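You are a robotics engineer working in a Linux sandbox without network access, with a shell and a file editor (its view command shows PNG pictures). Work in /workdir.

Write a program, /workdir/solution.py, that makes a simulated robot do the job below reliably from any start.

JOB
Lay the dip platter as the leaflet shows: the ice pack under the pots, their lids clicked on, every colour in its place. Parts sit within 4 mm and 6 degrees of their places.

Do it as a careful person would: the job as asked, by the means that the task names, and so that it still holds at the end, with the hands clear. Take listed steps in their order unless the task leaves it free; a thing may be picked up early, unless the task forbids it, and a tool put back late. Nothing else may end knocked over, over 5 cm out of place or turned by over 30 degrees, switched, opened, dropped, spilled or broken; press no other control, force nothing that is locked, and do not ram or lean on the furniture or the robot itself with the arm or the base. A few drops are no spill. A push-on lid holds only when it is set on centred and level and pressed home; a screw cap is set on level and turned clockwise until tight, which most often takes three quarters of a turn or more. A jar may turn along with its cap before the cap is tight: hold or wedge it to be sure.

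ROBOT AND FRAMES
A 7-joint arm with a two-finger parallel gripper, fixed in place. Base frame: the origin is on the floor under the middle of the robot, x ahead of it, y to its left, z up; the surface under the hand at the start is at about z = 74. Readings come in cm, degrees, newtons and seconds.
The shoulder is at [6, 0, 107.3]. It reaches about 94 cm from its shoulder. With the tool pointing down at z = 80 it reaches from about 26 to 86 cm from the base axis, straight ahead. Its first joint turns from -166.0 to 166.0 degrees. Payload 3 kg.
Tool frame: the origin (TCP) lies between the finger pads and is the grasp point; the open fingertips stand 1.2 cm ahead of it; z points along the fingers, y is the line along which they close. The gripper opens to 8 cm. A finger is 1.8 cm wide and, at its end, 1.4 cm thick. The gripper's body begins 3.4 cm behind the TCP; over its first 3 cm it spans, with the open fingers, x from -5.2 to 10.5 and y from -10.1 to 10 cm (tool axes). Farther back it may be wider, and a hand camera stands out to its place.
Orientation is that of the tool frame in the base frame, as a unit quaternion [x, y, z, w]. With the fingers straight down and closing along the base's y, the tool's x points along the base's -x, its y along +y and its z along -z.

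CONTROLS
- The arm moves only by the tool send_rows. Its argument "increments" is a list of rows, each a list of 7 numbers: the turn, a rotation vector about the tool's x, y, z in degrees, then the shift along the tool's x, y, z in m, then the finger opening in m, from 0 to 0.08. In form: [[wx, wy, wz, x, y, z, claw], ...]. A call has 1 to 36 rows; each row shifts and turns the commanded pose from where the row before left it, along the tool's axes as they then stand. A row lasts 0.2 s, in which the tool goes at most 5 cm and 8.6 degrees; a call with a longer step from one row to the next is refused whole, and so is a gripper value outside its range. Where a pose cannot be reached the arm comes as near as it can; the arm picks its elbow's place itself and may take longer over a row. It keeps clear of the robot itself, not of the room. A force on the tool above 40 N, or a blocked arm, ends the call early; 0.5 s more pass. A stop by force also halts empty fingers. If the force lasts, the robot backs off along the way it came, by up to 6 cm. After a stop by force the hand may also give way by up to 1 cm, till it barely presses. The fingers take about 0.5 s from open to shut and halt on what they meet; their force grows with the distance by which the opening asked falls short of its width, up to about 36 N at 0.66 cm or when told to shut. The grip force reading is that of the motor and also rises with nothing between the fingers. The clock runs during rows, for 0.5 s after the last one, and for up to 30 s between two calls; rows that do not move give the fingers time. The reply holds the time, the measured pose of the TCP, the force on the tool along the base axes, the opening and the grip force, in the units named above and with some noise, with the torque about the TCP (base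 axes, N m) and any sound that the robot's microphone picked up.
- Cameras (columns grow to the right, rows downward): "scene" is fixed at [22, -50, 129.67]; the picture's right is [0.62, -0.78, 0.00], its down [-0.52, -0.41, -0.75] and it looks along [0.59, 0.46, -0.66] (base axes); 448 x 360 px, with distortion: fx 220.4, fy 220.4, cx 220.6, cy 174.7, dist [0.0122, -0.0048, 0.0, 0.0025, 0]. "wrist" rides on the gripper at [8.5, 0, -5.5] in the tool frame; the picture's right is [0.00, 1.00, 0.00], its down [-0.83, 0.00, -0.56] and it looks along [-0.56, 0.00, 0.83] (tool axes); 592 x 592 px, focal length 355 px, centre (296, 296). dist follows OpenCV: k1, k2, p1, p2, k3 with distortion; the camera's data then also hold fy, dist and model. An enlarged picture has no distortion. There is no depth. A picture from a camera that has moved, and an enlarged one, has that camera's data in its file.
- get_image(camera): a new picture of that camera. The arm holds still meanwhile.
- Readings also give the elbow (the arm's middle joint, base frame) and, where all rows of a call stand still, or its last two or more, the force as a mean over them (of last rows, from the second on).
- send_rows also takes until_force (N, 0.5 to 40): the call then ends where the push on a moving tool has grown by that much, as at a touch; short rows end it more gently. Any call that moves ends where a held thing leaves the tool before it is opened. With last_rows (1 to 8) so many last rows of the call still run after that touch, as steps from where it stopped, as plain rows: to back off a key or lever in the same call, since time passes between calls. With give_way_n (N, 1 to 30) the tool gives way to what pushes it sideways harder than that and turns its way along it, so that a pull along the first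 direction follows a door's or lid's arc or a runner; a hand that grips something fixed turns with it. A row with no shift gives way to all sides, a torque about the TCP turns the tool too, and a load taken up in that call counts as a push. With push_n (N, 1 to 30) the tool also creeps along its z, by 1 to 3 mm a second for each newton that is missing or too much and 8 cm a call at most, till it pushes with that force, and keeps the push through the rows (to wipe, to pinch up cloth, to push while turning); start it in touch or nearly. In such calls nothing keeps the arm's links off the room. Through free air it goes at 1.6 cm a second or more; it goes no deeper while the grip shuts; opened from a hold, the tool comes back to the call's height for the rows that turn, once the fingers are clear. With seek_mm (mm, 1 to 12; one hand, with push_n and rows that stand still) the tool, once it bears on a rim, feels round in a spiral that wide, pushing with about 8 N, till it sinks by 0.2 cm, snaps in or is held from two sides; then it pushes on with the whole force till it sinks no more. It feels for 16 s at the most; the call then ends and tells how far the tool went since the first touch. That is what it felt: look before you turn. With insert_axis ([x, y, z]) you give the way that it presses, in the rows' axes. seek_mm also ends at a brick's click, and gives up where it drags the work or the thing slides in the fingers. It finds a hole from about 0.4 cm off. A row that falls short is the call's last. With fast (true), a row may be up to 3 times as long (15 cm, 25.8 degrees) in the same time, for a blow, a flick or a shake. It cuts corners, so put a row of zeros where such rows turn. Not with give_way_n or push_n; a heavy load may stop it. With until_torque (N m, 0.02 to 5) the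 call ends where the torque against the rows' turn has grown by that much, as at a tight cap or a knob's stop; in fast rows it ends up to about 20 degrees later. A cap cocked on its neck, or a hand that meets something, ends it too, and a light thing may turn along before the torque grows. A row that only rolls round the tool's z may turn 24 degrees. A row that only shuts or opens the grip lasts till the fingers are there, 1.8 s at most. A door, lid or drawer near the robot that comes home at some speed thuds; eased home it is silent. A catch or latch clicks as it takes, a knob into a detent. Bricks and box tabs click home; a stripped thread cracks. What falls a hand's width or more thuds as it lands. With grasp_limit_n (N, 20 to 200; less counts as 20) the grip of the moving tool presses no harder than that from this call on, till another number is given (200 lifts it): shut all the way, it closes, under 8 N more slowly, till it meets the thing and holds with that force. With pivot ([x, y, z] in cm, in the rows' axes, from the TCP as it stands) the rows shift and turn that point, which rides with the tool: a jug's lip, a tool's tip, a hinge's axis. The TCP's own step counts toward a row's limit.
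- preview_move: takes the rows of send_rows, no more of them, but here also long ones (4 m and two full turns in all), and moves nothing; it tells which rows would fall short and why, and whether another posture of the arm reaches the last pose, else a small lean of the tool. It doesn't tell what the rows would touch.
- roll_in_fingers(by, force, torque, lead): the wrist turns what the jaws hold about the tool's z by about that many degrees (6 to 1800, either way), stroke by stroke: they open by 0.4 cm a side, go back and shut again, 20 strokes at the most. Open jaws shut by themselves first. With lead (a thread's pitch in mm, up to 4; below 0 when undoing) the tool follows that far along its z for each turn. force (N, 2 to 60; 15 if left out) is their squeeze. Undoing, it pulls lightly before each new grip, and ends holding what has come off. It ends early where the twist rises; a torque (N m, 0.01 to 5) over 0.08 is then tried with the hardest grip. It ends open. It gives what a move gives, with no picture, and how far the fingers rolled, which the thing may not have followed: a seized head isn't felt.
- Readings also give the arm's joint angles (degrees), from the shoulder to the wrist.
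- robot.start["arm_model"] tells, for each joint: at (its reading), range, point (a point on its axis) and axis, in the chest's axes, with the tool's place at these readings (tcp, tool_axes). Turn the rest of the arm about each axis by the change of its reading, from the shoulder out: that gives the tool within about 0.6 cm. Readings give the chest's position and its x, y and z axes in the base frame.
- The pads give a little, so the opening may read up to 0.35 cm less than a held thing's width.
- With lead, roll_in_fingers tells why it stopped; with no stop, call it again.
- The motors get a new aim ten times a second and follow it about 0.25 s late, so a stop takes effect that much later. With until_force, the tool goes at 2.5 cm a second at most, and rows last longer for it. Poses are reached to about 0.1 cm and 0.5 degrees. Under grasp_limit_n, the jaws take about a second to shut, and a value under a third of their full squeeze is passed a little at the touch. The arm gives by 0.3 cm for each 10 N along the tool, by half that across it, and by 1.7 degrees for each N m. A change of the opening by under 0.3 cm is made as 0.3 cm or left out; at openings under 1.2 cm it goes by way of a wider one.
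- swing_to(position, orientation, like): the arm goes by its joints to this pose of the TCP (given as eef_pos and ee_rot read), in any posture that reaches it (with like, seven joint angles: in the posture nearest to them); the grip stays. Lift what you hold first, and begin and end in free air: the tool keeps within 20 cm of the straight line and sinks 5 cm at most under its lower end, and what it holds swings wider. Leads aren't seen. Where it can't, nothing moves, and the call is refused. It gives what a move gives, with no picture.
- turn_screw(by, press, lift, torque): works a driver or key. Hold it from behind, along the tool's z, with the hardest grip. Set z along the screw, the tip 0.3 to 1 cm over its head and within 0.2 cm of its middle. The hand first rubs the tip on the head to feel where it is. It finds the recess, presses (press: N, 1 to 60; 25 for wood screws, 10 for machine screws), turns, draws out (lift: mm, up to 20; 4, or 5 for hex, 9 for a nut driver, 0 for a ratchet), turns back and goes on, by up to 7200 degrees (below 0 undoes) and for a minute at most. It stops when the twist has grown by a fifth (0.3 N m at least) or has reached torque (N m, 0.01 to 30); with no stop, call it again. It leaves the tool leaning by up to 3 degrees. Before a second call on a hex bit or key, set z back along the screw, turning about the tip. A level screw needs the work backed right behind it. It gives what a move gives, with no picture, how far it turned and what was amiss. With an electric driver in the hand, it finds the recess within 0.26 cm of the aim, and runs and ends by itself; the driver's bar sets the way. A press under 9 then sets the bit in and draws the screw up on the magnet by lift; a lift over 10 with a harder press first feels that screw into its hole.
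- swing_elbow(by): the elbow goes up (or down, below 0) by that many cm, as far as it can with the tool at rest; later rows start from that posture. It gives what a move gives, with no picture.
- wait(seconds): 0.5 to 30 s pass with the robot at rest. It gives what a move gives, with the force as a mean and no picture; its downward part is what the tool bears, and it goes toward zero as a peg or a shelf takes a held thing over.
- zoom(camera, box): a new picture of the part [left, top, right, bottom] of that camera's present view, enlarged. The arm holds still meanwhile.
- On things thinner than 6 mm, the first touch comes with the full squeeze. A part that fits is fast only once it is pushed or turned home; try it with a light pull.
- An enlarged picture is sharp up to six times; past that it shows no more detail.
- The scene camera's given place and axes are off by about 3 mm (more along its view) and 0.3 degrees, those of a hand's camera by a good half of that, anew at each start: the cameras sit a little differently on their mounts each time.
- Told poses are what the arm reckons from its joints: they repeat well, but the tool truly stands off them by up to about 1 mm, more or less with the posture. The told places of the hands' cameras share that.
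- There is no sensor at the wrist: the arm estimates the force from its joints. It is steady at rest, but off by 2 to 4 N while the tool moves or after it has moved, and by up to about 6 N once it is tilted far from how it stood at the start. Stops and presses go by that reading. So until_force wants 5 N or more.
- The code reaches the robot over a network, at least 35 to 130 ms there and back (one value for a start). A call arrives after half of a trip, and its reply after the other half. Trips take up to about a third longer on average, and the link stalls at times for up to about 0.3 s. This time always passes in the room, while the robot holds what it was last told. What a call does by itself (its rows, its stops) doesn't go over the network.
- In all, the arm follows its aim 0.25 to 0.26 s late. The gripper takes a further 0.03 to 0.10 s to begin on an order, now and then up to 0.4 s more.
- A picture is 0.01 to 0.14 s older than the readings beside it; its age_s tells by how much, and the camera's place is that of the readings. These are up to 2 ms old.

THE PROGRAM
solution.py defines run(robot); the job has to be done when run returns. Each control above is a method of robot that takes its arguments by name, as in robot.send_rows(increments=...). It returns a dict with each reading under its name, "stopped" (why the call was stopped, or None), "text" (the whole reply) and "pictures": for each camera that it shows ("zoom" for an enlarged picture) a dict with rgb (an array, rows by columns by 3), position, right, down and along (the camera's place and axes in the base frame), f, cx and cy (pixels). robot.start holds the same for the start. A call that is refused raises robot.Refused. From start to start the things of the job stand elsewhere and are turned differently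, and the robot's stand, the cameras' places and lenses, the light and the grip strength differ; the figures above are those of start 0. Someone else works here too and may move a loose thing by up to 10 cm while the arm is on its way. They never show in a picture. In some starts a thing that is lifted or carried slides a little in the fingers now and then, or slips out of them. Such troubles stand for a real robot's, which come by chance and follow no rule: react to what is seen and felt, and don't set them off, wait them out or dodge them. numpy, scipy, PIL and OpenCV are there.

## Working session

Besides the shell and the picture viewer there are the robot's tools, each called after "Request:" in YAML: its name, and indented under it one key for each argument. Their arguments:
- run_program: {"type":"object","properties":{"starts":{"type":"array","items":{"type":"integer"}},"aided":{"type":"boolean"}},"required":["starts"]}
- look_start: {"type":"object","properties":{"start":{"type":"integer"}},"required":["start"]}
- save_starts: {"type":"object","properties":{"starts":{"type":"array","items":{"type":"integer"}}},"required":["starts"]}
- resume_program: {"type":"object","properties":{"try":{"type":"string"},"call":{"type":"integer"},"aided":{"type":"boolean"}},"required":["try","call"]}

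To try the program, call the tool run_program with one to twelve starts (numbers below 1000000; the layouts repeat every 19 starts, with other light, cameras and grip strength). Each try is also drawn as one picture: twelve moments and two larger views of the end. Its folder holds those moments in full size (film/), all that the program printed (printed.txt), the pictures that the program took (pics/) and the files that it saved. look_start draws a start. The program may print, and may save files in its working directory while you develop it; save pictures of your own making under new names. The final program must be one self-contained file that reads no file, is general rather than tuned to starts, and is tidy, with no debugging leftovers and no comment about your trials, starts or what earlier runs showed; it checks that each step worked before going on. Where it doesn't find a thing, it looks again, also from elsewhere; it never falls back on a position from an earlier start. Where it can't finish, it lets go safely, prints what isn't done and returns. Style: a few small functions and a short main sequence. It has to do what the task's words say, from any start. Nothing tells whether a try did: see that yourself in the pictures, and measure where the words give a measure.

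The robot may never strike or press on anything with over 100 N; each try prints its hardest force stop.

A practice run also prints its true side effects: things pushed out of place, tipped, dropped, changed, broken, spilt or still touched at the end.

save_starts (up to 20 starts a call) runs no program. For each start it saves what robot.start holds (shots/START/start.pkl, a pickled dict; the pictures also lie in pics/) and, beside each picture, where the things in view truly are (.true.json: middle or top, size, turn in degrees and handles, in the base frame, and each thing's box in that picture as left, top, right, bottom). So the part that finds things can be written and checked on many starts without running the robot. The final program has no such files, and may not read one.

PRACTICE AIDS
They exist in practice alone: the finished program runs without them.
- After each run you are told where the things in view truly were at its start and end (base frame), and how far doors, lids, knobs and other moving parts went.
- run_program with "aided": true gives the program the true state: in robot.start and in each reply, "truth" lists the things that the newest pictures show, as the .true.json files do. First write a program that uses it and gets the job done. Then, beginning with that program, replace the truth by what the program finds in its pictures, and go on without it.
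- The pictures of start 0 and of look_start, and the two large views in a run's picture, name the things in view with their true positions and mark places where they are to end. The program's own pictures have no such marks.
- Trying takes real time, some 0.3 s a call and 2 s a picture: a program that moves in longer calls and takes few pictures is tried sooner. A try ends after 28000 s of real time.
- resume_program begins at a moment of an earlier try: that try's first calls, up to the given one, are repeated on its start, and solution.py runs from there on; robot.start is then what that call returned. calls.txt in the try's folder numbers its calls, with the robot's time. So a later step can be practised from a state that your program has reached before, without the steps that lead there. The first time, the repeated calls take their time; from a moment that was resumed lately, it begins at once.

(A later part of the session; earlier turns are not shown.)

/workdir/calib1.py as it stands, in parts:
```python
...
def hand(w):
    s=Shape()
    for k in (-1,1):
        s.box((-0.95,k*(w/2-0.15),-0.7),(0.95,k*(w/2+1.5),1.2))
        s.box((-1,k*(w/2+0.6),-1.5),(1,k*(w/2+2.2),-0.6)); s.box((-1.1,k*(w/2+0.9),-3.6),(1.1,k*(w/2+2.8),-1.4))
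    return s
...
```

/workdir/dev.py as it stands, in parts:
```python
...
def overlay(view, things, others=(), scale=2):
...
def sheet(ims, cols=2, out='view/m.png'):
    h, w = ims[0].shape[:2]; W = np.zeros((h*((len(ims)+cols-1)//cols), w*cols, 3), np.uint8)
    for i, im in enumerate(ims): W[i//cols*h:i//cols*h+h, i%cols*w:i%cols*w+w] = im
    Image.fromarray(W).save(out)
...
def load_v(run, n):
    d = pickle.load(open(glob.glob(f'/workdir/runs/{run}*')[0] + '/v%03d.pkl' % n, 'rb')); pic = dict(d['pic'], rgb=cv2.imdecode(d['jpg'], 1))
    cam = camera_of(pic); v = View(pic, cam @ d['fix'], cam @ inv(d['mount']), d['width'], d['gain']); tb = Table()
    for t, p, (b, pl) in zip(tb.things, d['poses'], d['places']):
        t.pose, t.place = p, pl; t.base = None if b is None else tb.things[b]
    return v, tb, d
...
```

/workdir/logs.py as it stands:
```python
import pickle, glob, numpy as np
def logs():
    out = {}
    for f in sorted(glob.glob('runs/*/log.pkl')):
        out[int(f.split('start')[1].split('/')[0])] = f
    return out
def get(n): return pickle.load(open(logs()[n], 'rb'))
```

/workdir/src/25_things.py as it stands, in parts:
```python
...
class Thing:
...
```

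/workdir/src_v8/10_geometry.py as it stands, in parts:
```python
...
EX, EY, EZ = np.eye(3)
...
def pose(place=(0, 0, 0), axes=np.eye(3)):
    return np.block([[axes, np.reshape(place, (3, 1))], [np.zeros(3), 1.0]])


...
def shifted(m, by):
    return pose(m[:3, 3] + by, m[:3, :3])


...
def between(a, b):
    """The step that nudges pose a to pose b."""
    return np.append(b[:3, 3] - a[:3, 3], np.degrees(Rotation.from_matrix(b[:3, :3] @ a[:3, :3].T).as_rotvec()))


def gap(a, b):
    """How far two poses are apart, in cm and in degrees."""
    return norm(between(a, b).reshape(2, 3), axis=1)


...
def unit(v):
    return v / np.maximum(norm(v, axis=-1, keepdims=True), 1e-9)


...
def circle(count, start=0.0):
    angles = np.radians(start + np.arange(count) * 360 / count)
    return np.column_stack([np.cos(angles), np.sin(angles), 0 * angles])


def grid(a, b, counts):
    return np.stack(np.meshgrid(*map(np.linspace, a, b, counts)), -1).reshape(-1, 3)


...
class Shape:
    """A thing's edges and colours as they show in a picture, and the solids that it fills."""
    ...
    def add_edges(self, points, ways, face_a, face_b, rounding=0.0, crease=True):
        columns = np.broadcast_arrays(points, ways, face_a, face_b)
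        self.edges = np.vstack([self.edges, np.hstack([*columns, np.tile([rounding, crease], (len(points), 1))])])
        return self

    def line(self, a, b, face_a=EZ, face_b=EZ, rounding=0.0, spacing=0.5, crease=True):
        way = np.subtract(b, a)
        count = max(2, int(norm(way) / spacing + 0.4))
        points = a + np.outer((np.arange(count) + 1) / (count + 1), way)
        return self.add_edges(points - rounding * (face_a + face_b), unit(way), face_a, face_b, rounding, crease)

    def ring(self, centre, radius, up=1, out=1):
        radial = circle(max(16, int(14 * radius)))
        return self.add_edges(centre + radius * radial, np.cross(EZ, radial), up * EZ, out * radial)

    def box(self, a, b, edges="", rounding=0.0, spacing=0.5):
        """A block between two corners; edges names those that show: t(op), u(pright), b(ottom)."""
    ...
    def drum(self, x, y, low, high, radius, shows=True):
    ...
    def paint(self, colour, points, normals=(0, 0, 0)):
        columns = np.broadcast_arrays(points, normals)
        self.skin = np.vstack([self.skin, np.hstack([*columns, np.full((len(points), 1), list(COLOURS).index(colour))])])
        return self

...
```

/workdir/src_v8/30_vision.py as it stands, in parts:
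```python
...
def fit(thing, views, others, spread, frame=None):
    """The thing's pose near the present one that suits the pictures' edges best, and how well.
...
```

```bash
cd /workdir && cat lg.sh; for r in 107 110; do echo == $r; awk '/plan spoon/{f=1} f' runs/036_start$r/log.txt | grep -v -E "confirm (platter|leaflet|.*pot|lid|.*bundle|divider|ice)|search (platter|leaflet|.*pot|lid|.*bundle|divider|ice)" | cut -c1-210 | head -75; done
```

```text
#!/bin/sh
# lg.sh RUN FROM TO [name] : log lines between two pictures, without the confirms of other things
awk -v a=$2 -v b=$3 -v n="$4" '$1+0>=a && $1+0<=b && !($4=="confirm" && (n=="" || index($0,n)==0)) && $4!="survey" && $4!="exact" {print}' runs/$1*/log.txt | cut -c1-${W:-165} | uniq
== 107
 53 c333 t537 plan spoon  pick [-90.   0.  -0.] put [-89.  -0.  -0.] open 1.9
 54 c337 t547 confirm spoon True [0.5, 0.5, 0.48, 0.47] [  0.43 -41.98   0.8 ] ERR [-0.01 -0.05 -0.06] yaw 0.1 tilt 0/0 
 54 c337 t547 plan spoon  pick [-90.  -0.  -0.] put [-89.  -0.  -0.] open 1.9
 54 c339 t552   lower (np.float64(3.0), 0.4) left 0.01 F [-1.6 -0.5 -0.5]
 55 c345 t558 SLIDE 1.8748689588084806 0.67
 56 c352 t568   inhand [0.23, 0.46, 0.2, 0.5, 0.15, 0.49] SLID [-0.41 -0.25  1.61  1.48 -2.67 -0.16] w 0.65 ERR [ 0.05 -0.08  0.21] yaw 0.3 tilt 3/2
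 56 c352 t568   base True q 0.95 vis 0.47 [ 4.96 -0.11  4.1 ] ERR [ 0.02 -0.09  0.04] yaw 0.5 tilt 0/0
 56 c356 t576     send_rows stopped in row 5: the force on the tool changed by None F [-0.3, -0.7, 0.8] w 0.65 [ 4.88  4.25 16.97]
 56 c356 t576   lower (np.float32(5.000047),) left 4.43 F [-0.3 -0.7  0.8]
 56 c357 t593   FEEL sank 0.17 clock: 593.1 eef_pos: [73.12, 9.35, 90.74] ee_rot: [0.701, 0.712, 0.032, -0.006] wrist_force: [2.2, 1.2, 5.3] mean force: [-0.52, -0.02, 7.36] moment: [0.06, 0.
 56 c357 t593   go_in 4.260047206878653 dz 4.15
 57 c362 t598   inhand [0.49, 0.49, 0.48, 0.46, 0.48, 0.49]  w 0.65 ERR [ 0.05 -0.26  0.03] yaw -0.1 tilt 1/7
 57 c362 t598   base True q 0.94 vis 0.29 [5.12 0.12 4.09] ERR [ 0.07 -0.05  0.03] yaw 0.2 tilt 0/0
 57 c364 t602     send_rows stopped in row 6: the force on the tool changed by None F [0.3, 1.2, 0.0] w 0.65 [ 5.    4.58 16.86]
 57 c364 t602   lower (np.float32(5.0000463),) left 4.35 F [0.3 1.2 0. ]
 57 c365 t619   FEEL sank 0.19 clock: 618.9 eef_pos: [72.82, 9.9, 90.61] ee_rot: [0.705, 0.708, 0.025, 0.001] wrist_force: [1.7, -3.9, 8.0] mean force: [-0.95, -0.33, 6.92] moment: [-0.34, -0
 57 c365 t619   go_in 4.160046253204342 dz 4.03
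 58 c370 t624   inhand [0.49, 0.49, 0.48, 0.47, 0.48, 0.49]  w 0.65 ERR [-0.01 -0.23 -0.1 ] yaw 0.4 tilt 1/8
 58 c370 t624   base True q 0.87 vis 0.37 [4.91 0.16 4.06] ERR [ 0.06 -0.12  0.  ] yaw 0.2 tilt 0/0
 58 c374 t630     send_rows stopped in row 6: the force on the tool changed by None F [0.2, 0.2, 0.5] w 0.65 [ 5.08  4.36 16.66]
 58 c374 t630   lower (np.float32(5.0000453),) left 4.18 F [0.2 0.2 0.5]
 58 c375 t647   FEEL sank 0.12 clock: 646.8 eef_pos: [73.06, 9.34, 90.48] ee_rot: [0.707, 0.706, 0.029, -0.004] wrist_force: [0.3, -1.4, 8.1] mean force: [-0.92, -0.79, 7.4] moment: [-0.33, -
 58 c375 t647   go_in 4.060045299530032 dz 3.93
 59 c380 t652   inhand [0.49, 0.49, 0.42, 0.38, 0.38, 0.47]  w 0.67 ERR [ 0.   -0.38 -0.11] yaw 0.1 tilt 1/10
 59 c380 t652   base True q 0.79 vis 0.44 [5.   0.16 4.06] ERR [ 0.06 -0.12  0.  ] yaw 0.1 tilt 0/0
 59 c383 t656   exact [ 0.11 -0.1   0.4   0.08 -0.3  -0.05]
 59 c384 t657     send_rows stopped in row 3: the force on the tool changed by None F [-1.3, 0.6, -1.1] w 0.67 [ 5.05  4.58 17.73]
 59 c384 t657   lower (np.float32(5.000046),) left 4.82 F [-1.3  0.6 -1.1]
 59 c385 t676   FEEL sank 3.54 clock: 676.3 eef_pos: [73.15, 9.75, 88.13] ee_rot: [0.704, 0.709, 0.034, -0.001] wrist_force: [1.8, -0.7, 5.7] mean force: [-0.24, -0.15, 6.16] moment: [-0.28, 
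 59 c385 t676   go_in 1.2800457763671886 dz 1.58
 59 c386 t678   !! put_down it does not go in
 59 c386 t678 recover
 59 c386 t678 put_aside
 60 c391 t686   inhand [0.17, 0.49, 0.25, 0.58, 0.3, 0.58] SLID [-1.54  0.25 -0.22 -1.43 -8.87 -0.5 ] w 0.68 ERR [ 0.95 -0.91 -0.14] yaw 0.5 tilt 8/13
 60 c394 t692   exact [-0.02  0.06 -0.02  0.02  0.26  0.13]
 60 c395 t696   lower (np.float32(3.0),) left -0.08 F [ 0.1  0.1 -0.4]
 61 c397 t697   STICKS True 5
 61 c397 t697   go_in -0.0799999999999983 dz -0.16
 61 c399 t700     send_rows None thud, thud F [-0.4, -1.3, -0.8] w 1.48 [  0.46 -42.03  17.56]
 61 c401 t704 survey
 67 c426 t740 search spoon False [0.28, 0.3, 0.31, 0.37, 0.28, 0.26, 0.17, 0.28] [  0.46 -42.01   0.76] (true far [ 76.1 -36.5  80.4])
 73 c451 t796 search spoon True [0.56, 0.46, 0.57, 0.67, 0.31, 0.65, 0.52, 0.4] [9.22 5.32 0.72] (true far [ 76.1 -36.5  80.4])
 75 c459 t838 confirm spoon True [0.37, 0.35, 0.26] [10.78  5.81  0.  ] (true far [ 76.1 -36.5  80.4]) 
 75 c459 t838 confirm spoon True [0.67, 0.67, 0.65, 0.66] [  7.97 -42.01   0.8 ] ERR [ 0.07 -0.05 -0.02] yaw 0.0 tilt 0/0 
 75 c459 t838 plan spoon  pick [96. -7. -1.] put [-90.   8.  -0.] open 2.9
 77 c467 t857 confirm spoon True [0.51, 0.46, 0.41] [10.32  6.46  0.  ] (true far [ 76.1 -36.5  80.4]) 
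 77 c467 t857 plan spoon  pick [92.  8.  0.] put [-90.  -7.   0.] open 1.9
 77 c470 t862   exact [-0.01  0.09 -0.01 -0.37 -0.16 -0.06]
 77 c471 t864   lower (np.float64(3.0), 0.4) left 0.03 F [-1.1 -0.8 -0.9]
 77 c473 t866   !! pick_up the fingers did not close on it
 77 c473 t866   !! pick_up the fingers did not close on it
 77 c473 t866 recover
 77 c475 t870 survey
 83 c500 t905 search spoon False [0.27, 0.21, 0.2, 0.24, 0.32, 0.26, 0.19, 0.21] [10.34  6.49  0.01] (true far [ 76.1 -36.5  80.4])
 89 c525 t961 search spoon True [0.45, 0.26, 0.35, 0.4, 0.53, 0.3, 0.28, 0.63] [-5.65 14.58  1.95] (true far [ 76.1 -36.5  80.4])
 91 c533 t1004 confirm spoon False [0.33] [-5.65 14.58  1.95] (true far [ 76.1 -36.5  80.4]) 
 91 c533 t1004 survey
 97 c558 t1038 search spoon False [0.2, 0.19, 0.24, 0.19, 0.17, 0.21, 0.22, 0.17] [-5.61 14.6   1.94] (true far [ 76.1 -36.5  80.4])
103 c583 t1096 search spoon True [0.58, 0.56, 0.57, 0.58, 0.58, 0.34, 0.4, 0.57] [-7.15 15.49  0.7 ] (true far [ 76.1 -36.5  80.4])
105 c591 t1136 confirm spoon False [0.31] [-7.15 15.49  0.7 ] (true far [ 76.1 -36.5  80.4]) 
105 c591 t1136 survey
111 c616 t1170 search spoon False [0.27, 0.32, 0.19, 0.19, 0.19, 0.23, 0.15, 0.27] [-7.13 15.52  0.68] (true far [ 76.1 -36.5  80.4])
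117 c641 t1227 search spoon True [0.51, 0.47, 0.45, 0.51, 0.5, 0.52, 0.53, 0.6] [-7.98 14.11  2.54] (true far [ 76.1 -36.5  80.4])
119 c649 t1270 confirm spoon True [0.37, 0.39, 0.3] [-7.79 13.74  1.25] (true far [ 76.1 -36.5  80.4]) 
119 c649 t1270 confirm spoon True [0.65, 0.65, 0.64, 0.64] [  7.95 -42.01   0.8 ] ERR [ 0.04 -0.04 -0.01] yaw 0.0 tilt 0/0 
119 c649 t1270 plan spoon PARK pick [-0. -0.  0.] put [90. -0. -0.] open 2.9
121 c658 t1290 confirm spoon True [0.38, 0.37, 0.32] [-7.77 13.02  1.25] (true far [ 76.1 -36.5  80.4]) 
121 c658 t1290 plan spoon PARK pick [1. 0. 0.] put [90. -0. -0.] open 2.9
121 c661 t1296   exact [-0.11 -0.01  0.08  0.23 -0.34  0.19]
121 c662 t1299     send_rows stopped in row 9: the force on the tool changed by None F [0.6, -0.7, 1.4] w 2.91 [-4.79 13.12  2.04]
121 c662 t1299   lower (np.float64(3.2), 0.4) left 0.22 F [ 0.6 -0.7  1.4]
123 c671 t1310   inhand [0.06, 0.35, 0.01, 0.33, 0.09, 0.09] SLID [-0.06 -0.   -1.85  0.06 36.11  0.05] w 2.41 (true far [ 76.1 -36.5  80.4])
123 c672 t1315     send_rows stopped in row 9: the held thing left the tool; th None F [0.5, 0.8, -2.0] w 0.0 [-28.14  24.59   4.  ]
123 c672 t1315   !! move_exactly it slipped out of the fingers
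123 c672 t1315   !! go_in it slipped out of the fingers
== 110
 43 c284 t446 plan spoon  pick [90.  0. -0.] put [90. -0. -0.] open 1.9
 44 c288 t456 confirm spoon True [0.48, 0.48, 0.45, 0.43] [  8.08 -42.13   0.8 ] ERR [-0.02 -0.14  0.03] yaw -0.1 tilt 0/0 
 44 c288 t456 plan spoon  pick [90.  0. -0.] put [90. -0. -0.] open 1.9
 44 c291 t460   exact [-0.08  0.01  0.01 -0.49  0.   -0.35]
 44 c292 t462   lower (np.float64(3.0), 0.4) left 0.04 F [-1.7 -0.6  2.2]
 45 c299 t468 SLIDE 1.222550544658658 0.68
 46 c307 t480   inhand [0.43, 0.43, 0.24, 0.38, 0.2, 0.41] SLID [ 0.02  0.    2.55 -0.    0.    0.  ] w 0.68 ERR [ 0.02 -0.29 -1.24] yaw -0.0 tilt 1/1
 46 c307 t480   base True q 0.78 vis 0.35 [ 5.3  -0.15  4.1 ] ERR [-0.01 -0.16  0.13] yaw -0.2 tilt 0/0
 46 c310 t488   lower (np.float32(5.0000153),) left -0.14 F [-1.6 -1.8  1.7]
 46 c310 t488   go_in -0.13998474121093807 dz -0.26
 47 c314 t492 confirm spoon True [0.48, 0.5, 0.42] [5.29 3.94 2.7 ] ERR [-0.03 -0.47  0.13] yaw 0.3 tilt 0/0 off 0.31 0.0
 47 c314 t492   base True q 0.86 vis 0.35 [ 5.27 -0.13  4.11] ERR [-0.04 -0.14  0.14] yaw -0.2 tilt 0/0
 47 c314 t492 CHECK spoon off 0.33 0.0
 47 c314 t492 RECOVERED 0
 47 c314 t492 plan spoon PARK pick [89.  0. -0.] put [-45.  -0.  -0.] open 2.9
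 49 c322 t503 confirm spoon True [0.77, 0.78, 0.72] [5.28 4.39 2.7 ] ERR [-0.03 -0.02  0.13] yaw 0.4 tilt 0/0 off 0.12 0.0
 49 c322 t503 plan spoon PARK pick [89.  0. -0.] put [-45.  -0.  -0.] open 2.9
 49 c324 t508   lower (np.float64(3.0), 0.4) left 0.12 F [-1.6 -0.8  1.6]
 51 c333 t522   inhand [0.31, 0.31, 0.27, 0.48, 0.49, 0.48]  w 0.76 ERR [0.07 0.14 0.08] yaw 0.4 tilt 1/1
 51 c335 t527   lower (np.float32(3.0),) left 0.18 F [-1.9 -1.2  4.7]
 52 c337 t528   STICKS True 5
 52 c337 t528   go_in 0.18000000000000682 dz 0.08
 53 c341 t533 confirm spoon True [0.47, 0.47, 0.34, 0.32] [  8.   -41.94   0.81] ERR [-0.1   0.2   0.04] yaw -0.3 tilt 2/1 
 53 c341 t533 CHECK spoon off 46.23 1.5
 53 c341 t533 plan spoon  pick [-45.  -2.  -0.] put [90. -0.  0.] open 1.9
 54 c345 t537 confirm spoon True [0.45, 0.46, 0.36, 0.34] [  8.08 -41.85   0.8 ] ERR [-0.02  0.14  0.03] yaw -0.4 tilt 0/1 
 54 c345 t537 plan spoon  pick [-45.  -0.   0.] put [90. -0.  0.] open 1.9
 54 c348 t541   exact [ 0.01 -0.    0.08  0.17 -0.19 -0.27]
 54 c349 t543   lower (np.float64(3.0), 0.4) left -0.03 F [-1.4 -0.9  1.8]
 55 c355 t548 SLIDE 1.8026379677153062 0.65
 56 c363 t562   inhand [0.25, 0.41, 0.19, 0.49, 0.1, 0.49] SLID [-0.86  0.26  1.6  -1.53 -5.34  0.25] w 0.65 ERR [-0.05  0.19  0.26] yaw -0.6 tilt 5/1
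 56 c363 t562   base True q 0.83 vis 0.37 [ 5.29 -0.13  4.1 ] ERR [-0.02 -0.14  0.14] yaw -0.1 tilt 0/0
 56 c366 t568   exact [-0.02  0.02  0.07  0.24 -0.02 -0.27]
 56 c367 t570     send_rows stopped in row 6: the force on the tool changed by None F [-2.2, -0.2, 0.0] w 0.65 [ 5.27  4.41 16.98]
 56 c367 t570   lower (np.float32(5.000014),) left 4.32 F [-2.2 -0.2  0. ]
 56 c368 t587   FEEL sank 0.20 clock: 587.0 eef_pos: [73.32, 14.92, 90.81] ee_rot: [-0.701, 0.712, -0.037, -0.021] wrist_force: [-3.4, 1.6, 7.7] mean force: [-1.92, -0.89, 8.01] moment: [0.11
 56 c368 t587   go_in 4.120013828277592 dz 4.09
 57 c373 t592   inhand [0.49, 0.49, 0.46, 0.45, 0.46, 0.46]  w 0.65 ERR [-0.01  0.26  0.05] yaw -0.3 tilt 0/5
 57 c373 t592   base True q 0.79 vis 0.40 [ 5.3  -0.11  4.11] ERR [-0.01 -0.12  0.14] yaw -0.1 tilt 0/0
 57 c377 t599     send_rows stopped in row 15: the force on the tool changed b None F [-1.5, -2.3, 1.6] w 0.65 [ 5.41  4.22 14.45]
 57 c377 t599   lower (np.float32(5.000014),) left 1.83 F [-1.5 -2.3  1.6]
 57 c378 t616   FEEL sank 0.22 clock: 616.5 eef_pos: [73.45, 14.82, 88.26] ee_rot: [0.71, -0.702, 0.046, 0.023] wrist_force: [-0.4, -0.9, 8.5] mean force: [-1.84, 0.11, 8.01] moment: [-0.12, 
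 57 c378 t616   go_in 1.6100138282775873 dz 1.53
 58 c383 t621   inhand [0.26, 0.49, 0.32, 0.53, 0.28, 0.52] SLID [ 2.65 -0.12  0.29  0.88 14.82  0.49] w 0.68 ERR [ 0.04 -0.51 -0.35] yaw -0.9 tilt 15/11
 58 c383 t621   base True q 0.88 vis 0.36 [ 5.17 -0.23  4.11] ERR [-0.04 -0.14  0.14] yaw 0.2 tilt 0/0
 58 c387 t629     send_rows stopped in row 9: the force on the tool changed by None F [0.2, 0.8, 0.9] w 0.68 [ 5.07  4.32 16.68]
 58 c387 t629   lower (np.float32(5.000014),) left 3.68 F [0.2 0.8 0.9]
 58 c388 t646   FEEL sank 0.03 clock: 646.5 eef_pos: [73.06, 14.8, 90.68] ee_rot: [0.719, -0.69, -0.054, -0.064] wrist_force: [-1.2, -1.9, 5.8] mean force: [-2.08, -0.68, 7.41] moment: [0.21,
 58 c388 t646   go_in 3.6500138282775936 dz 3.53
 59 c393 t651   inhand [0.51, 0.51, 0.45, 0.38, 0.43, 0.43]  w 0.68 ERR [ 0.06 -0.48 -0.49] yaw -0.7 tilt 0/5
 59 c393 t651   base True q 0.93 vis 0.36 [ 5.06 -0.1   4.11] ERR [ 0.05 -0.11  0.14] yaw 0.1 tilt 0/0
 59 c397 t658     send_rows stopped in row 9: the force on the tool changed by None F [-1.2, 0.0, 2.0] w 0.68 [ 4.97  4.55 16.67]
 59 c397 t658   lower (np.float32(5.000014),) left 3.67 F [-1.2  0.   2. ]
 59 c398 t675   FEEL sank 0.02 clock: 674.9 eef_pos: [73.06, 15.09, 90.68] ee_rot: [0.709, -0.7, -0.053, -0.063] wrist_force: [-0.3, -2.1, 9.9] mean force: [-1.39, -0.77, 7.87] moment: [-0.23
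 59 c398 t675   go_in 3.6500138282775936 dz 3.54
 59 c399 t676   !! put_down it does not go in
 59 c399 t676 recover
 59 c399 t676 put_aside
 60 c404 t686   inhand [0.51, 0.51, 0.45, 0.37, 0.43, 0.42]  w 0.68 ERR [-0.26  0.41 -0.54] yaw -0.9 tilt 0/5
 60 c407 t691   exact [ 0.02  0.06  0.08 -0.02  0.17  0.  ]
 60 c408 t693     send_rows stopped in row 9: the force on the tool changed by None F [0.2, 0.2, 1.3] w 0.68 [  8.05 -42.07  12.84]
 60 c408 t693   lower (np.float32(3.0),) left 1.65 F [0.2 0.2 1.3]
 60 c409 t710   FEEL sank 0.04 clock: 710.1 eef_pos: [76.18, -31.57, 86.83] ee_rot: [0.376, 0.923, -0.038, 0.074] wrist_force: [-2.8, 0.2, 7.6] mean force: [-2.35, -0.34, 7.41] moment: [-0.14
 61 c411 t711   STICKS True 5
 61 c411 t711   go_in 1.6099999999999994 dz 1.59
 62 c416 t716   inhand [0.51, 0.51, 0.45, 0.42, 0.43, 0.45]  w 0.68 ERR [-0.05  0.26 -0.52] yaw -1.2 tilt 1/2
 62 c420 t723   lower (np.float32(3.0),) left -0.07 F [-1.7  0.5  0.5]
 63 c422 t724   STICKS True 5
 63 c422 t724   go_in -0.07000000000000739 dz -0.21
 63 c426 t731 survey
 69 c451 t768 search spoon True [0.19, 0.48, 0.16, 0.35, 0.12, 0.49, 0.49, 0.41] [  8.19 -42.12   0.8 ] ERR [ 0.   -0.14  0.09] yaw -45.6 tilt 0/0
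 71 c459 t801 confirm spoon True [0.48, 0.48, 0.47, 0.44] [  8.22 -41.99   0.8 ] ERR [ 0.04 -0.02  0.09] yaw -39.3 tilt 0/0 
 71 c459 t801 confirm spoon True [0.76, 0.76, 0.68, 0.69] [  0.55 -42.02   0.8 ] ERR [-0.04 -0.04  0.09] yaw 0.0 tilt 0/0 
 71 c459 t801 plan spoon  pick [97.  0. -0.] put [90. -0.  0.] open 2.9
 73 c467 t816 confirm spoon True [0.6, 0.6, 0.56, 0.56] [  8.21 -42.04   0.8 ] ERR [ 0.02 -0.06  0.09] yaw -38.6 tilt 0/0 
```

```bash
cd /workdir && grep -h -B3 "FEEL" runs/03[0-5]*/log.txt | grep -E "FEEL|lower" | cut -c1-75 | head -40; python - <<'E'
from dev import *
ims=[]
for run,n in ('036_start107',55),('036_start107',56),('036_start107',59),('036_start107',60),('036_start107',61),('036_start110',46),('036_start110',56),('036_start110',61):
    v,tb,d=load_v(run,n); ims.append(np.clip(v.rgb,0,255).astype(np.uint8)[190:592,216:376])
sheet([cv2.resize(i,None,fx=1,fy=1) for i in ims],8)
im=Image.open('view/m.png'); im.resize((1280*1,402*1)).save('view/m.png')
E
```

```text
 62 c320 t605   lower (np.float32(2.6501),) left 1.86 F [ 2.5 -0.5 -1.3]
 62 c321 t608   FEEL sank 0.68 clock: 607.6 eef_pos: [61.53, 49.25, 82.14] 
 63 c328 t616   lower (np.float32(2.6500978),) left 1.96 F [ 2.1 -0.5 -0.7]
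 63 c329 t624   FEEL sank 0.80 clock: 623.5 eef_pos: [61.34, 49.27, 82.12] 
 64 c338 t635   lower (np.float32(2.6500943),) left 1.69 F [ 2.1 -0.9 -0.7]
 64 c339 t644   FEEL sank 0.66 clock: 643.8 eef_pos: [61.33, 49.19, 82.04] 
 65 c347 t654   lower (np.float32(2.6501014),) left 1.03 F [ 0.8 -1.8  0. ]
 65 c348 t669   FEEL sank 0.34 clock: 669.1 eef_pos: [60.21, 49.42, 81.68] 
 98 c558 t960   lower (np.float32(5.0001593),) left 4.35 F [-0.2 -2.4 -0.8]
 98 c559 t977   FEEL sank 0.23 clock: 976.8 eef_pos: [73.32, 19.4, 88.92] e
 99 c568 t987   lower (np.float32(5.0001607),) left 4.02 F [ 0.9 -4.1  1.1]
 99 c569 t1000   FEEL sank 2.54 clock: 999.5 eef_pos: [73.85, 19.5, 86.38] 
132 c737 t1322   lower (np.float32(5.000115),) left 4.28 F [-0.8 -1.8  0.8]
132 c738 t1339   FEEL sank 0.21 clock: 1339.4 eef_pos: [73.04, 10.0, 88.9] 
133 c747 t1350   lower (np.float32(5.000117),) left 4.12 F [-0.7 -1.1  0.4]
133 c748 t1368   FEEL sank 0.28 clock: 1367.5 eef_pos: [73.34, 9.65, 88.61]
134 c757 t1378   lower (np.float32(5.0001183),) left 3.80 F [-2.2 -0.2 -0.2
134 c758 t1394   FEEL sank 4.19 clock: 1394.4 eef_pos: [73.36, 10.43, 84.41
```

View /workdir/view/m.png

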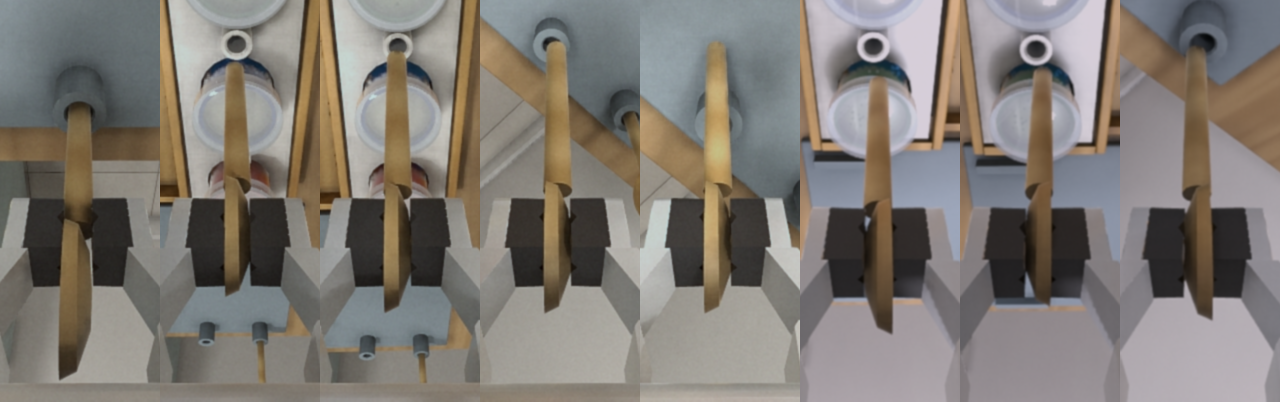

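```bash
cd /workdir && cat > t_spm.py <<'E'
from dev import *
def dome(shape, centre, half):
    def at(lon, lat): return np.column_stack([np.sin(lat), np.cos(lat)*np.cos(lon), np.cos(lat)*np.sin(lon)])
    lon, lat, _ = np.radians(grid((0,5,0),(342,80,0),(20,6,1))).T
    shape.add_edges(centre+half*at(lon,lat), unit(half*at(lon,lat+np.pi/2)), unit(at(lon-0.157,lat)/half), unit(at(lon+0.157,lat)/half), crease=False)
def model(x0=-0.3,depth=0.65,top=7.6):
    shape = Shape().drum(0, 0, 0, top, 0.44).ring(0*EZ,0.44,up=-1).ring(top*EZ,0.44).paint("wood", grid((0, 0, 3), (0, 0, 10.5), (1, 1, 10)))
    rim = circle(20)[:, [2, 0, 1]] * (1, 1.2, 1.8) + (x0, 0, 9.4)
    for a, b in zip(rim, np.roll(rim, 1, 0)):
        shape.line(a, b, -EX, unit(np.cross(b - a, -EX)))
    dome(shape,np.array([x0,0,9.4]),np.array([depth,1.2,1.8]))
    return shape.box((-0.2, -0.8, 8.1), (0.35, 0.8, 10.7))
if __name__=='__main__':
    ims=[]
    for run,n,sl in ('036_start107',55,0),('036_start107',56,1.87),('036_start110',46,1.22),('036_start110',56,1.8):
        v,tb,d=load_v(run,n); k=d['load'][0] if d['load'] else min((11,12),key=lambda k:gap(tb.things[k].pose,v.hand.pose)[0])
        sp=tb.things[k]; sp.shape=model()
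        at=shifted(d['load'][1],sl*EZ) if d['load'] else inv(v.hand.pose)@sp.pose
        sp.pose=v.hand.pose@at
        sp.pose,q=fit(sp,[v],[],(0.02,0.15,0.1,2,1,1),v.hand.pose); print(q,between(at,inv(v.hand.pose)@sp.pose))
        ims.append(overlay(v,[sp],scale=3)[690:1776,740:1040])
    sheet(ims,4)
E
python t_spm.py
```

```text
0.5413647983849786 [ 0.    0.13 -0.03 -0.83  0.01 -0.07]
0.665331085647617 [-0.05 -0.22 -0.07  1.09 -0.29 -0.22]
0.6620182445279656 [-0.17 -0.02 -0.09  0.38 -1.01  0.25]
0.6665781431250439 [-0.14  0.18 -0.08 -0.79 -0.77  0.34]
```

View /workdir/view/m.png

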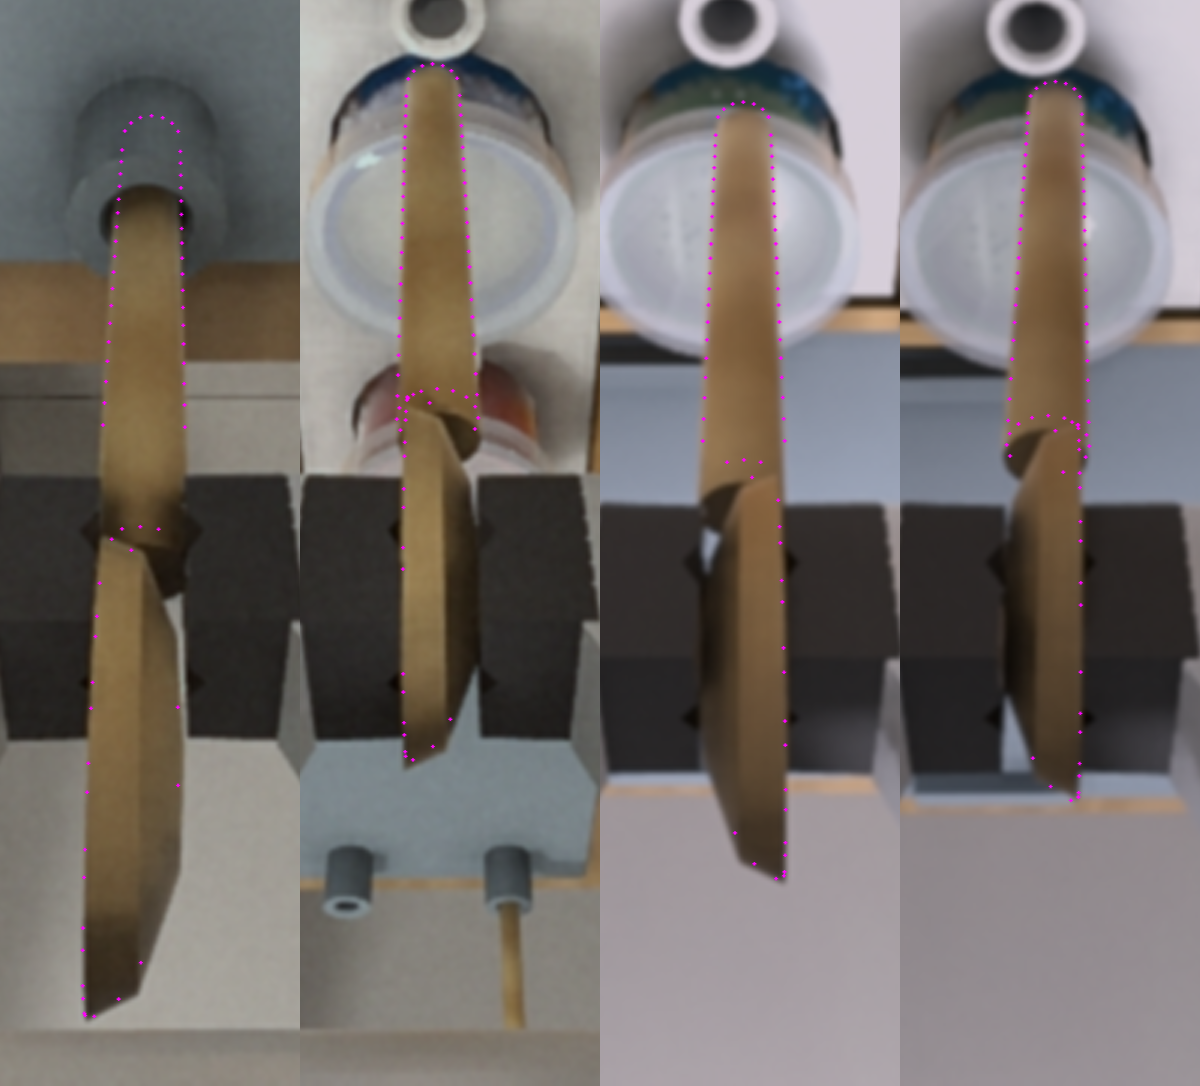

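```bash
cd /workdir && cat > t_spm.py <<'E'
from dev import *
def model(x0=-0.33,x1=-0.03,s1=0.9,x2=0.3,s2=0.5,top=7.9,w=1.2,h=1.8,c=9.4,r=0.44,bot=0.0):
    shape = Shape().drum(0, 0, bot, top, r).ring(bot*EZ,r,up=-1).ring(top*EZ,r).paint("wood", grid((0, 0, 3), (0, 0, 10.5), (1, 1, 10)))
    rim, bend, back = (size * circle(20)[:, [2, 0, 1]] * (1, w, h) + (x, 0, c) for x, size in [(x0, 1), (x1, s1), (x2, s2)])
    before = -EX
    for a, b in (rim, bend), (bend, back):
        faces = unit(np.cross(np.roll(a, -1, 0) - a, b - a))
        shape.add_edges((a + np.roll(a, -1, 0)) / 2, unit(np.roll(a, -1, 0) - a), before, faces, crease=a is rim)
        for share in 0.2, 0.5, 0.8:
            shape.add_edges(a + share * (b - a), unit(b - a), np.roll(faces, 1, 0), faces, crease=False)
        before = faces
    shape.add_edges((b + np.roll(b, -1, 0)) / 2, unit(np.roll(b, -1, 0) - b), before, EX, crease=False)
    return shape.box((-0.28, -0.8, 8.2), (-0.05, 0.8, 10.6)).box((-0.05, -0.45, 8.7), (0.3, 0.45, 10.1))
if __name__=='__main__':
    data=[]
    for run,n,sl in ('036_start107',55,0),('036_start107',56,1.87),('036_start110',46,1.22),('036_start110',56,1.8),('035_start103',45,0),('035_start103',46,0),('035_start103',49,0),('035_start103',50,0),('035_start104',46,0),('035_start104',50,0):
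        v,tb,d=load_v(run,n); k=d['load'][0] if d['load'] else min((11,12),key=lambda k:gap(tb.things[k].pose,v.hand.pose)[0])
        sp=tb.things[k]
        at=shifted(d['load'][1],sl*EZ) if d['load'] else inv(v.hand.pose)@sp.pose
        data.append((v,v.hand.pose@at,[] if d['load'] else [tb.boards]))
    def score(p):
        sh=model(**p); return [fit(Thing('spoon',sh,at),[v],o,(0.03,0.15,0.1,2,1,1),v.hand.pose) for v,at,o in data]
    p=dict(x0=-0.33,x1=-0.03,s1=0.9,x2=0.3,s2=0.5,top=7.9,w=1.2,h=1.8,c=9.4,r=0.44,bot=0.0)
    best=np.mean([q for _,q in score(p)]); print(best)
    for step in 0.08,0.04,0.04,0.02,0.02:
        for k in p:
            for s in (step,-step):
                t=dict(p); t[k]+=s; q=np.mean([q for _,q in score(t)])
                if q>best+0.001: p,best=t,q; break
        print(best,{k:round(v,2) for k,v in p.items()})
    ims=[]
    for (v,at,o),(new,q) in zip(data,score(p)):
        print(round(q,2),between(inv(v.hand.pose)@at,inv(v.hand.pose)@new))
        ims.append(overlay(v,[Thing('spoon',model(**p),new)],o,scale=2)[460:1184,490:700])
    sheet(ims[:4]+ims[6:8],6)
E
python t_spm.py
```

```text
0.7407697413712319
0.7850254526644058 {'x0': -0.33, 'x1': 0.05, 's1': 0.98, 'x2': 0.3, 's2': 0.5, 'top': 7.82, 'w': 1.2, 'h': 1.72, 'c': 9.48, 'r': 0.44, 'bot': 0.08}
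0.7954010310479294 {'x0': -0.33, 'x1': 0.01, 's1': 0.98, 'x2': 0.34, 's2': 0.5, 'top': 7.82, 'w': 1.2, 'h': 1.72, 'c': 9.44, 'r': 0.44, 'bot': 0.12}
0.8025346337407019 {'x0': -0.33, 'x1': -0.03, 's1': 0.98, 'x2': 0.34, 's2': 0.5, 'top': 7.82, 'w': 1.24, 'h': 1.76, 'c': 9.44, 'r': 0.44, 'bot': 0.12}
0.8081372795146823 {'x0': -0.33, 'x1': -0.05, 's1': 0.98, 'x2': 0.34, 's2': 0.5, 'top': 7.82, 'w': 1.22, 'h': 1.76, 'c': 9.44, 'r': 0.44, 'bot': 0.12}
0.8081372795146823 {'x0': -0.33, 'x1': -0.05, 's1': 0.98, 'x2': 0.34, 's2': 0.5, 'top': 7.82, 'w': 1.22, 'h': 1.76, 'c': 9.44, 'r': 0.44, 'bot': 0.12}
0.8 [ 0.    0.08 -0.   -0.34  0.02 -0.03]
0.78 [-0.01 -0.23 -0.09  1.24 -0.03 -0.12]
0.78 [-0.15 -0.01 -0.08  0.27 -0.87  0.1 ]
0.78 [-0.1   0.19 -0.05 -0.94 -0.56  0.13]
0.82 [-0.    0.08  0.01 -0.33 -0.01 -0.02]
0.86 [-0.03  0.03  0.01 -0.3  -0.21 -0.05]
0.75 [ 0.   -0.03  0.03 -0.48  0.01  0.03]
0.76 [ 0.14  0.03 -0.02 -0.19  0.78  0.02]
0.88 [ 0.   -0.01  0.04  0.11  0.01  0.02]
0.86 [-0.    0.13  0.05 -1.01 -0.03 -0.01]
```

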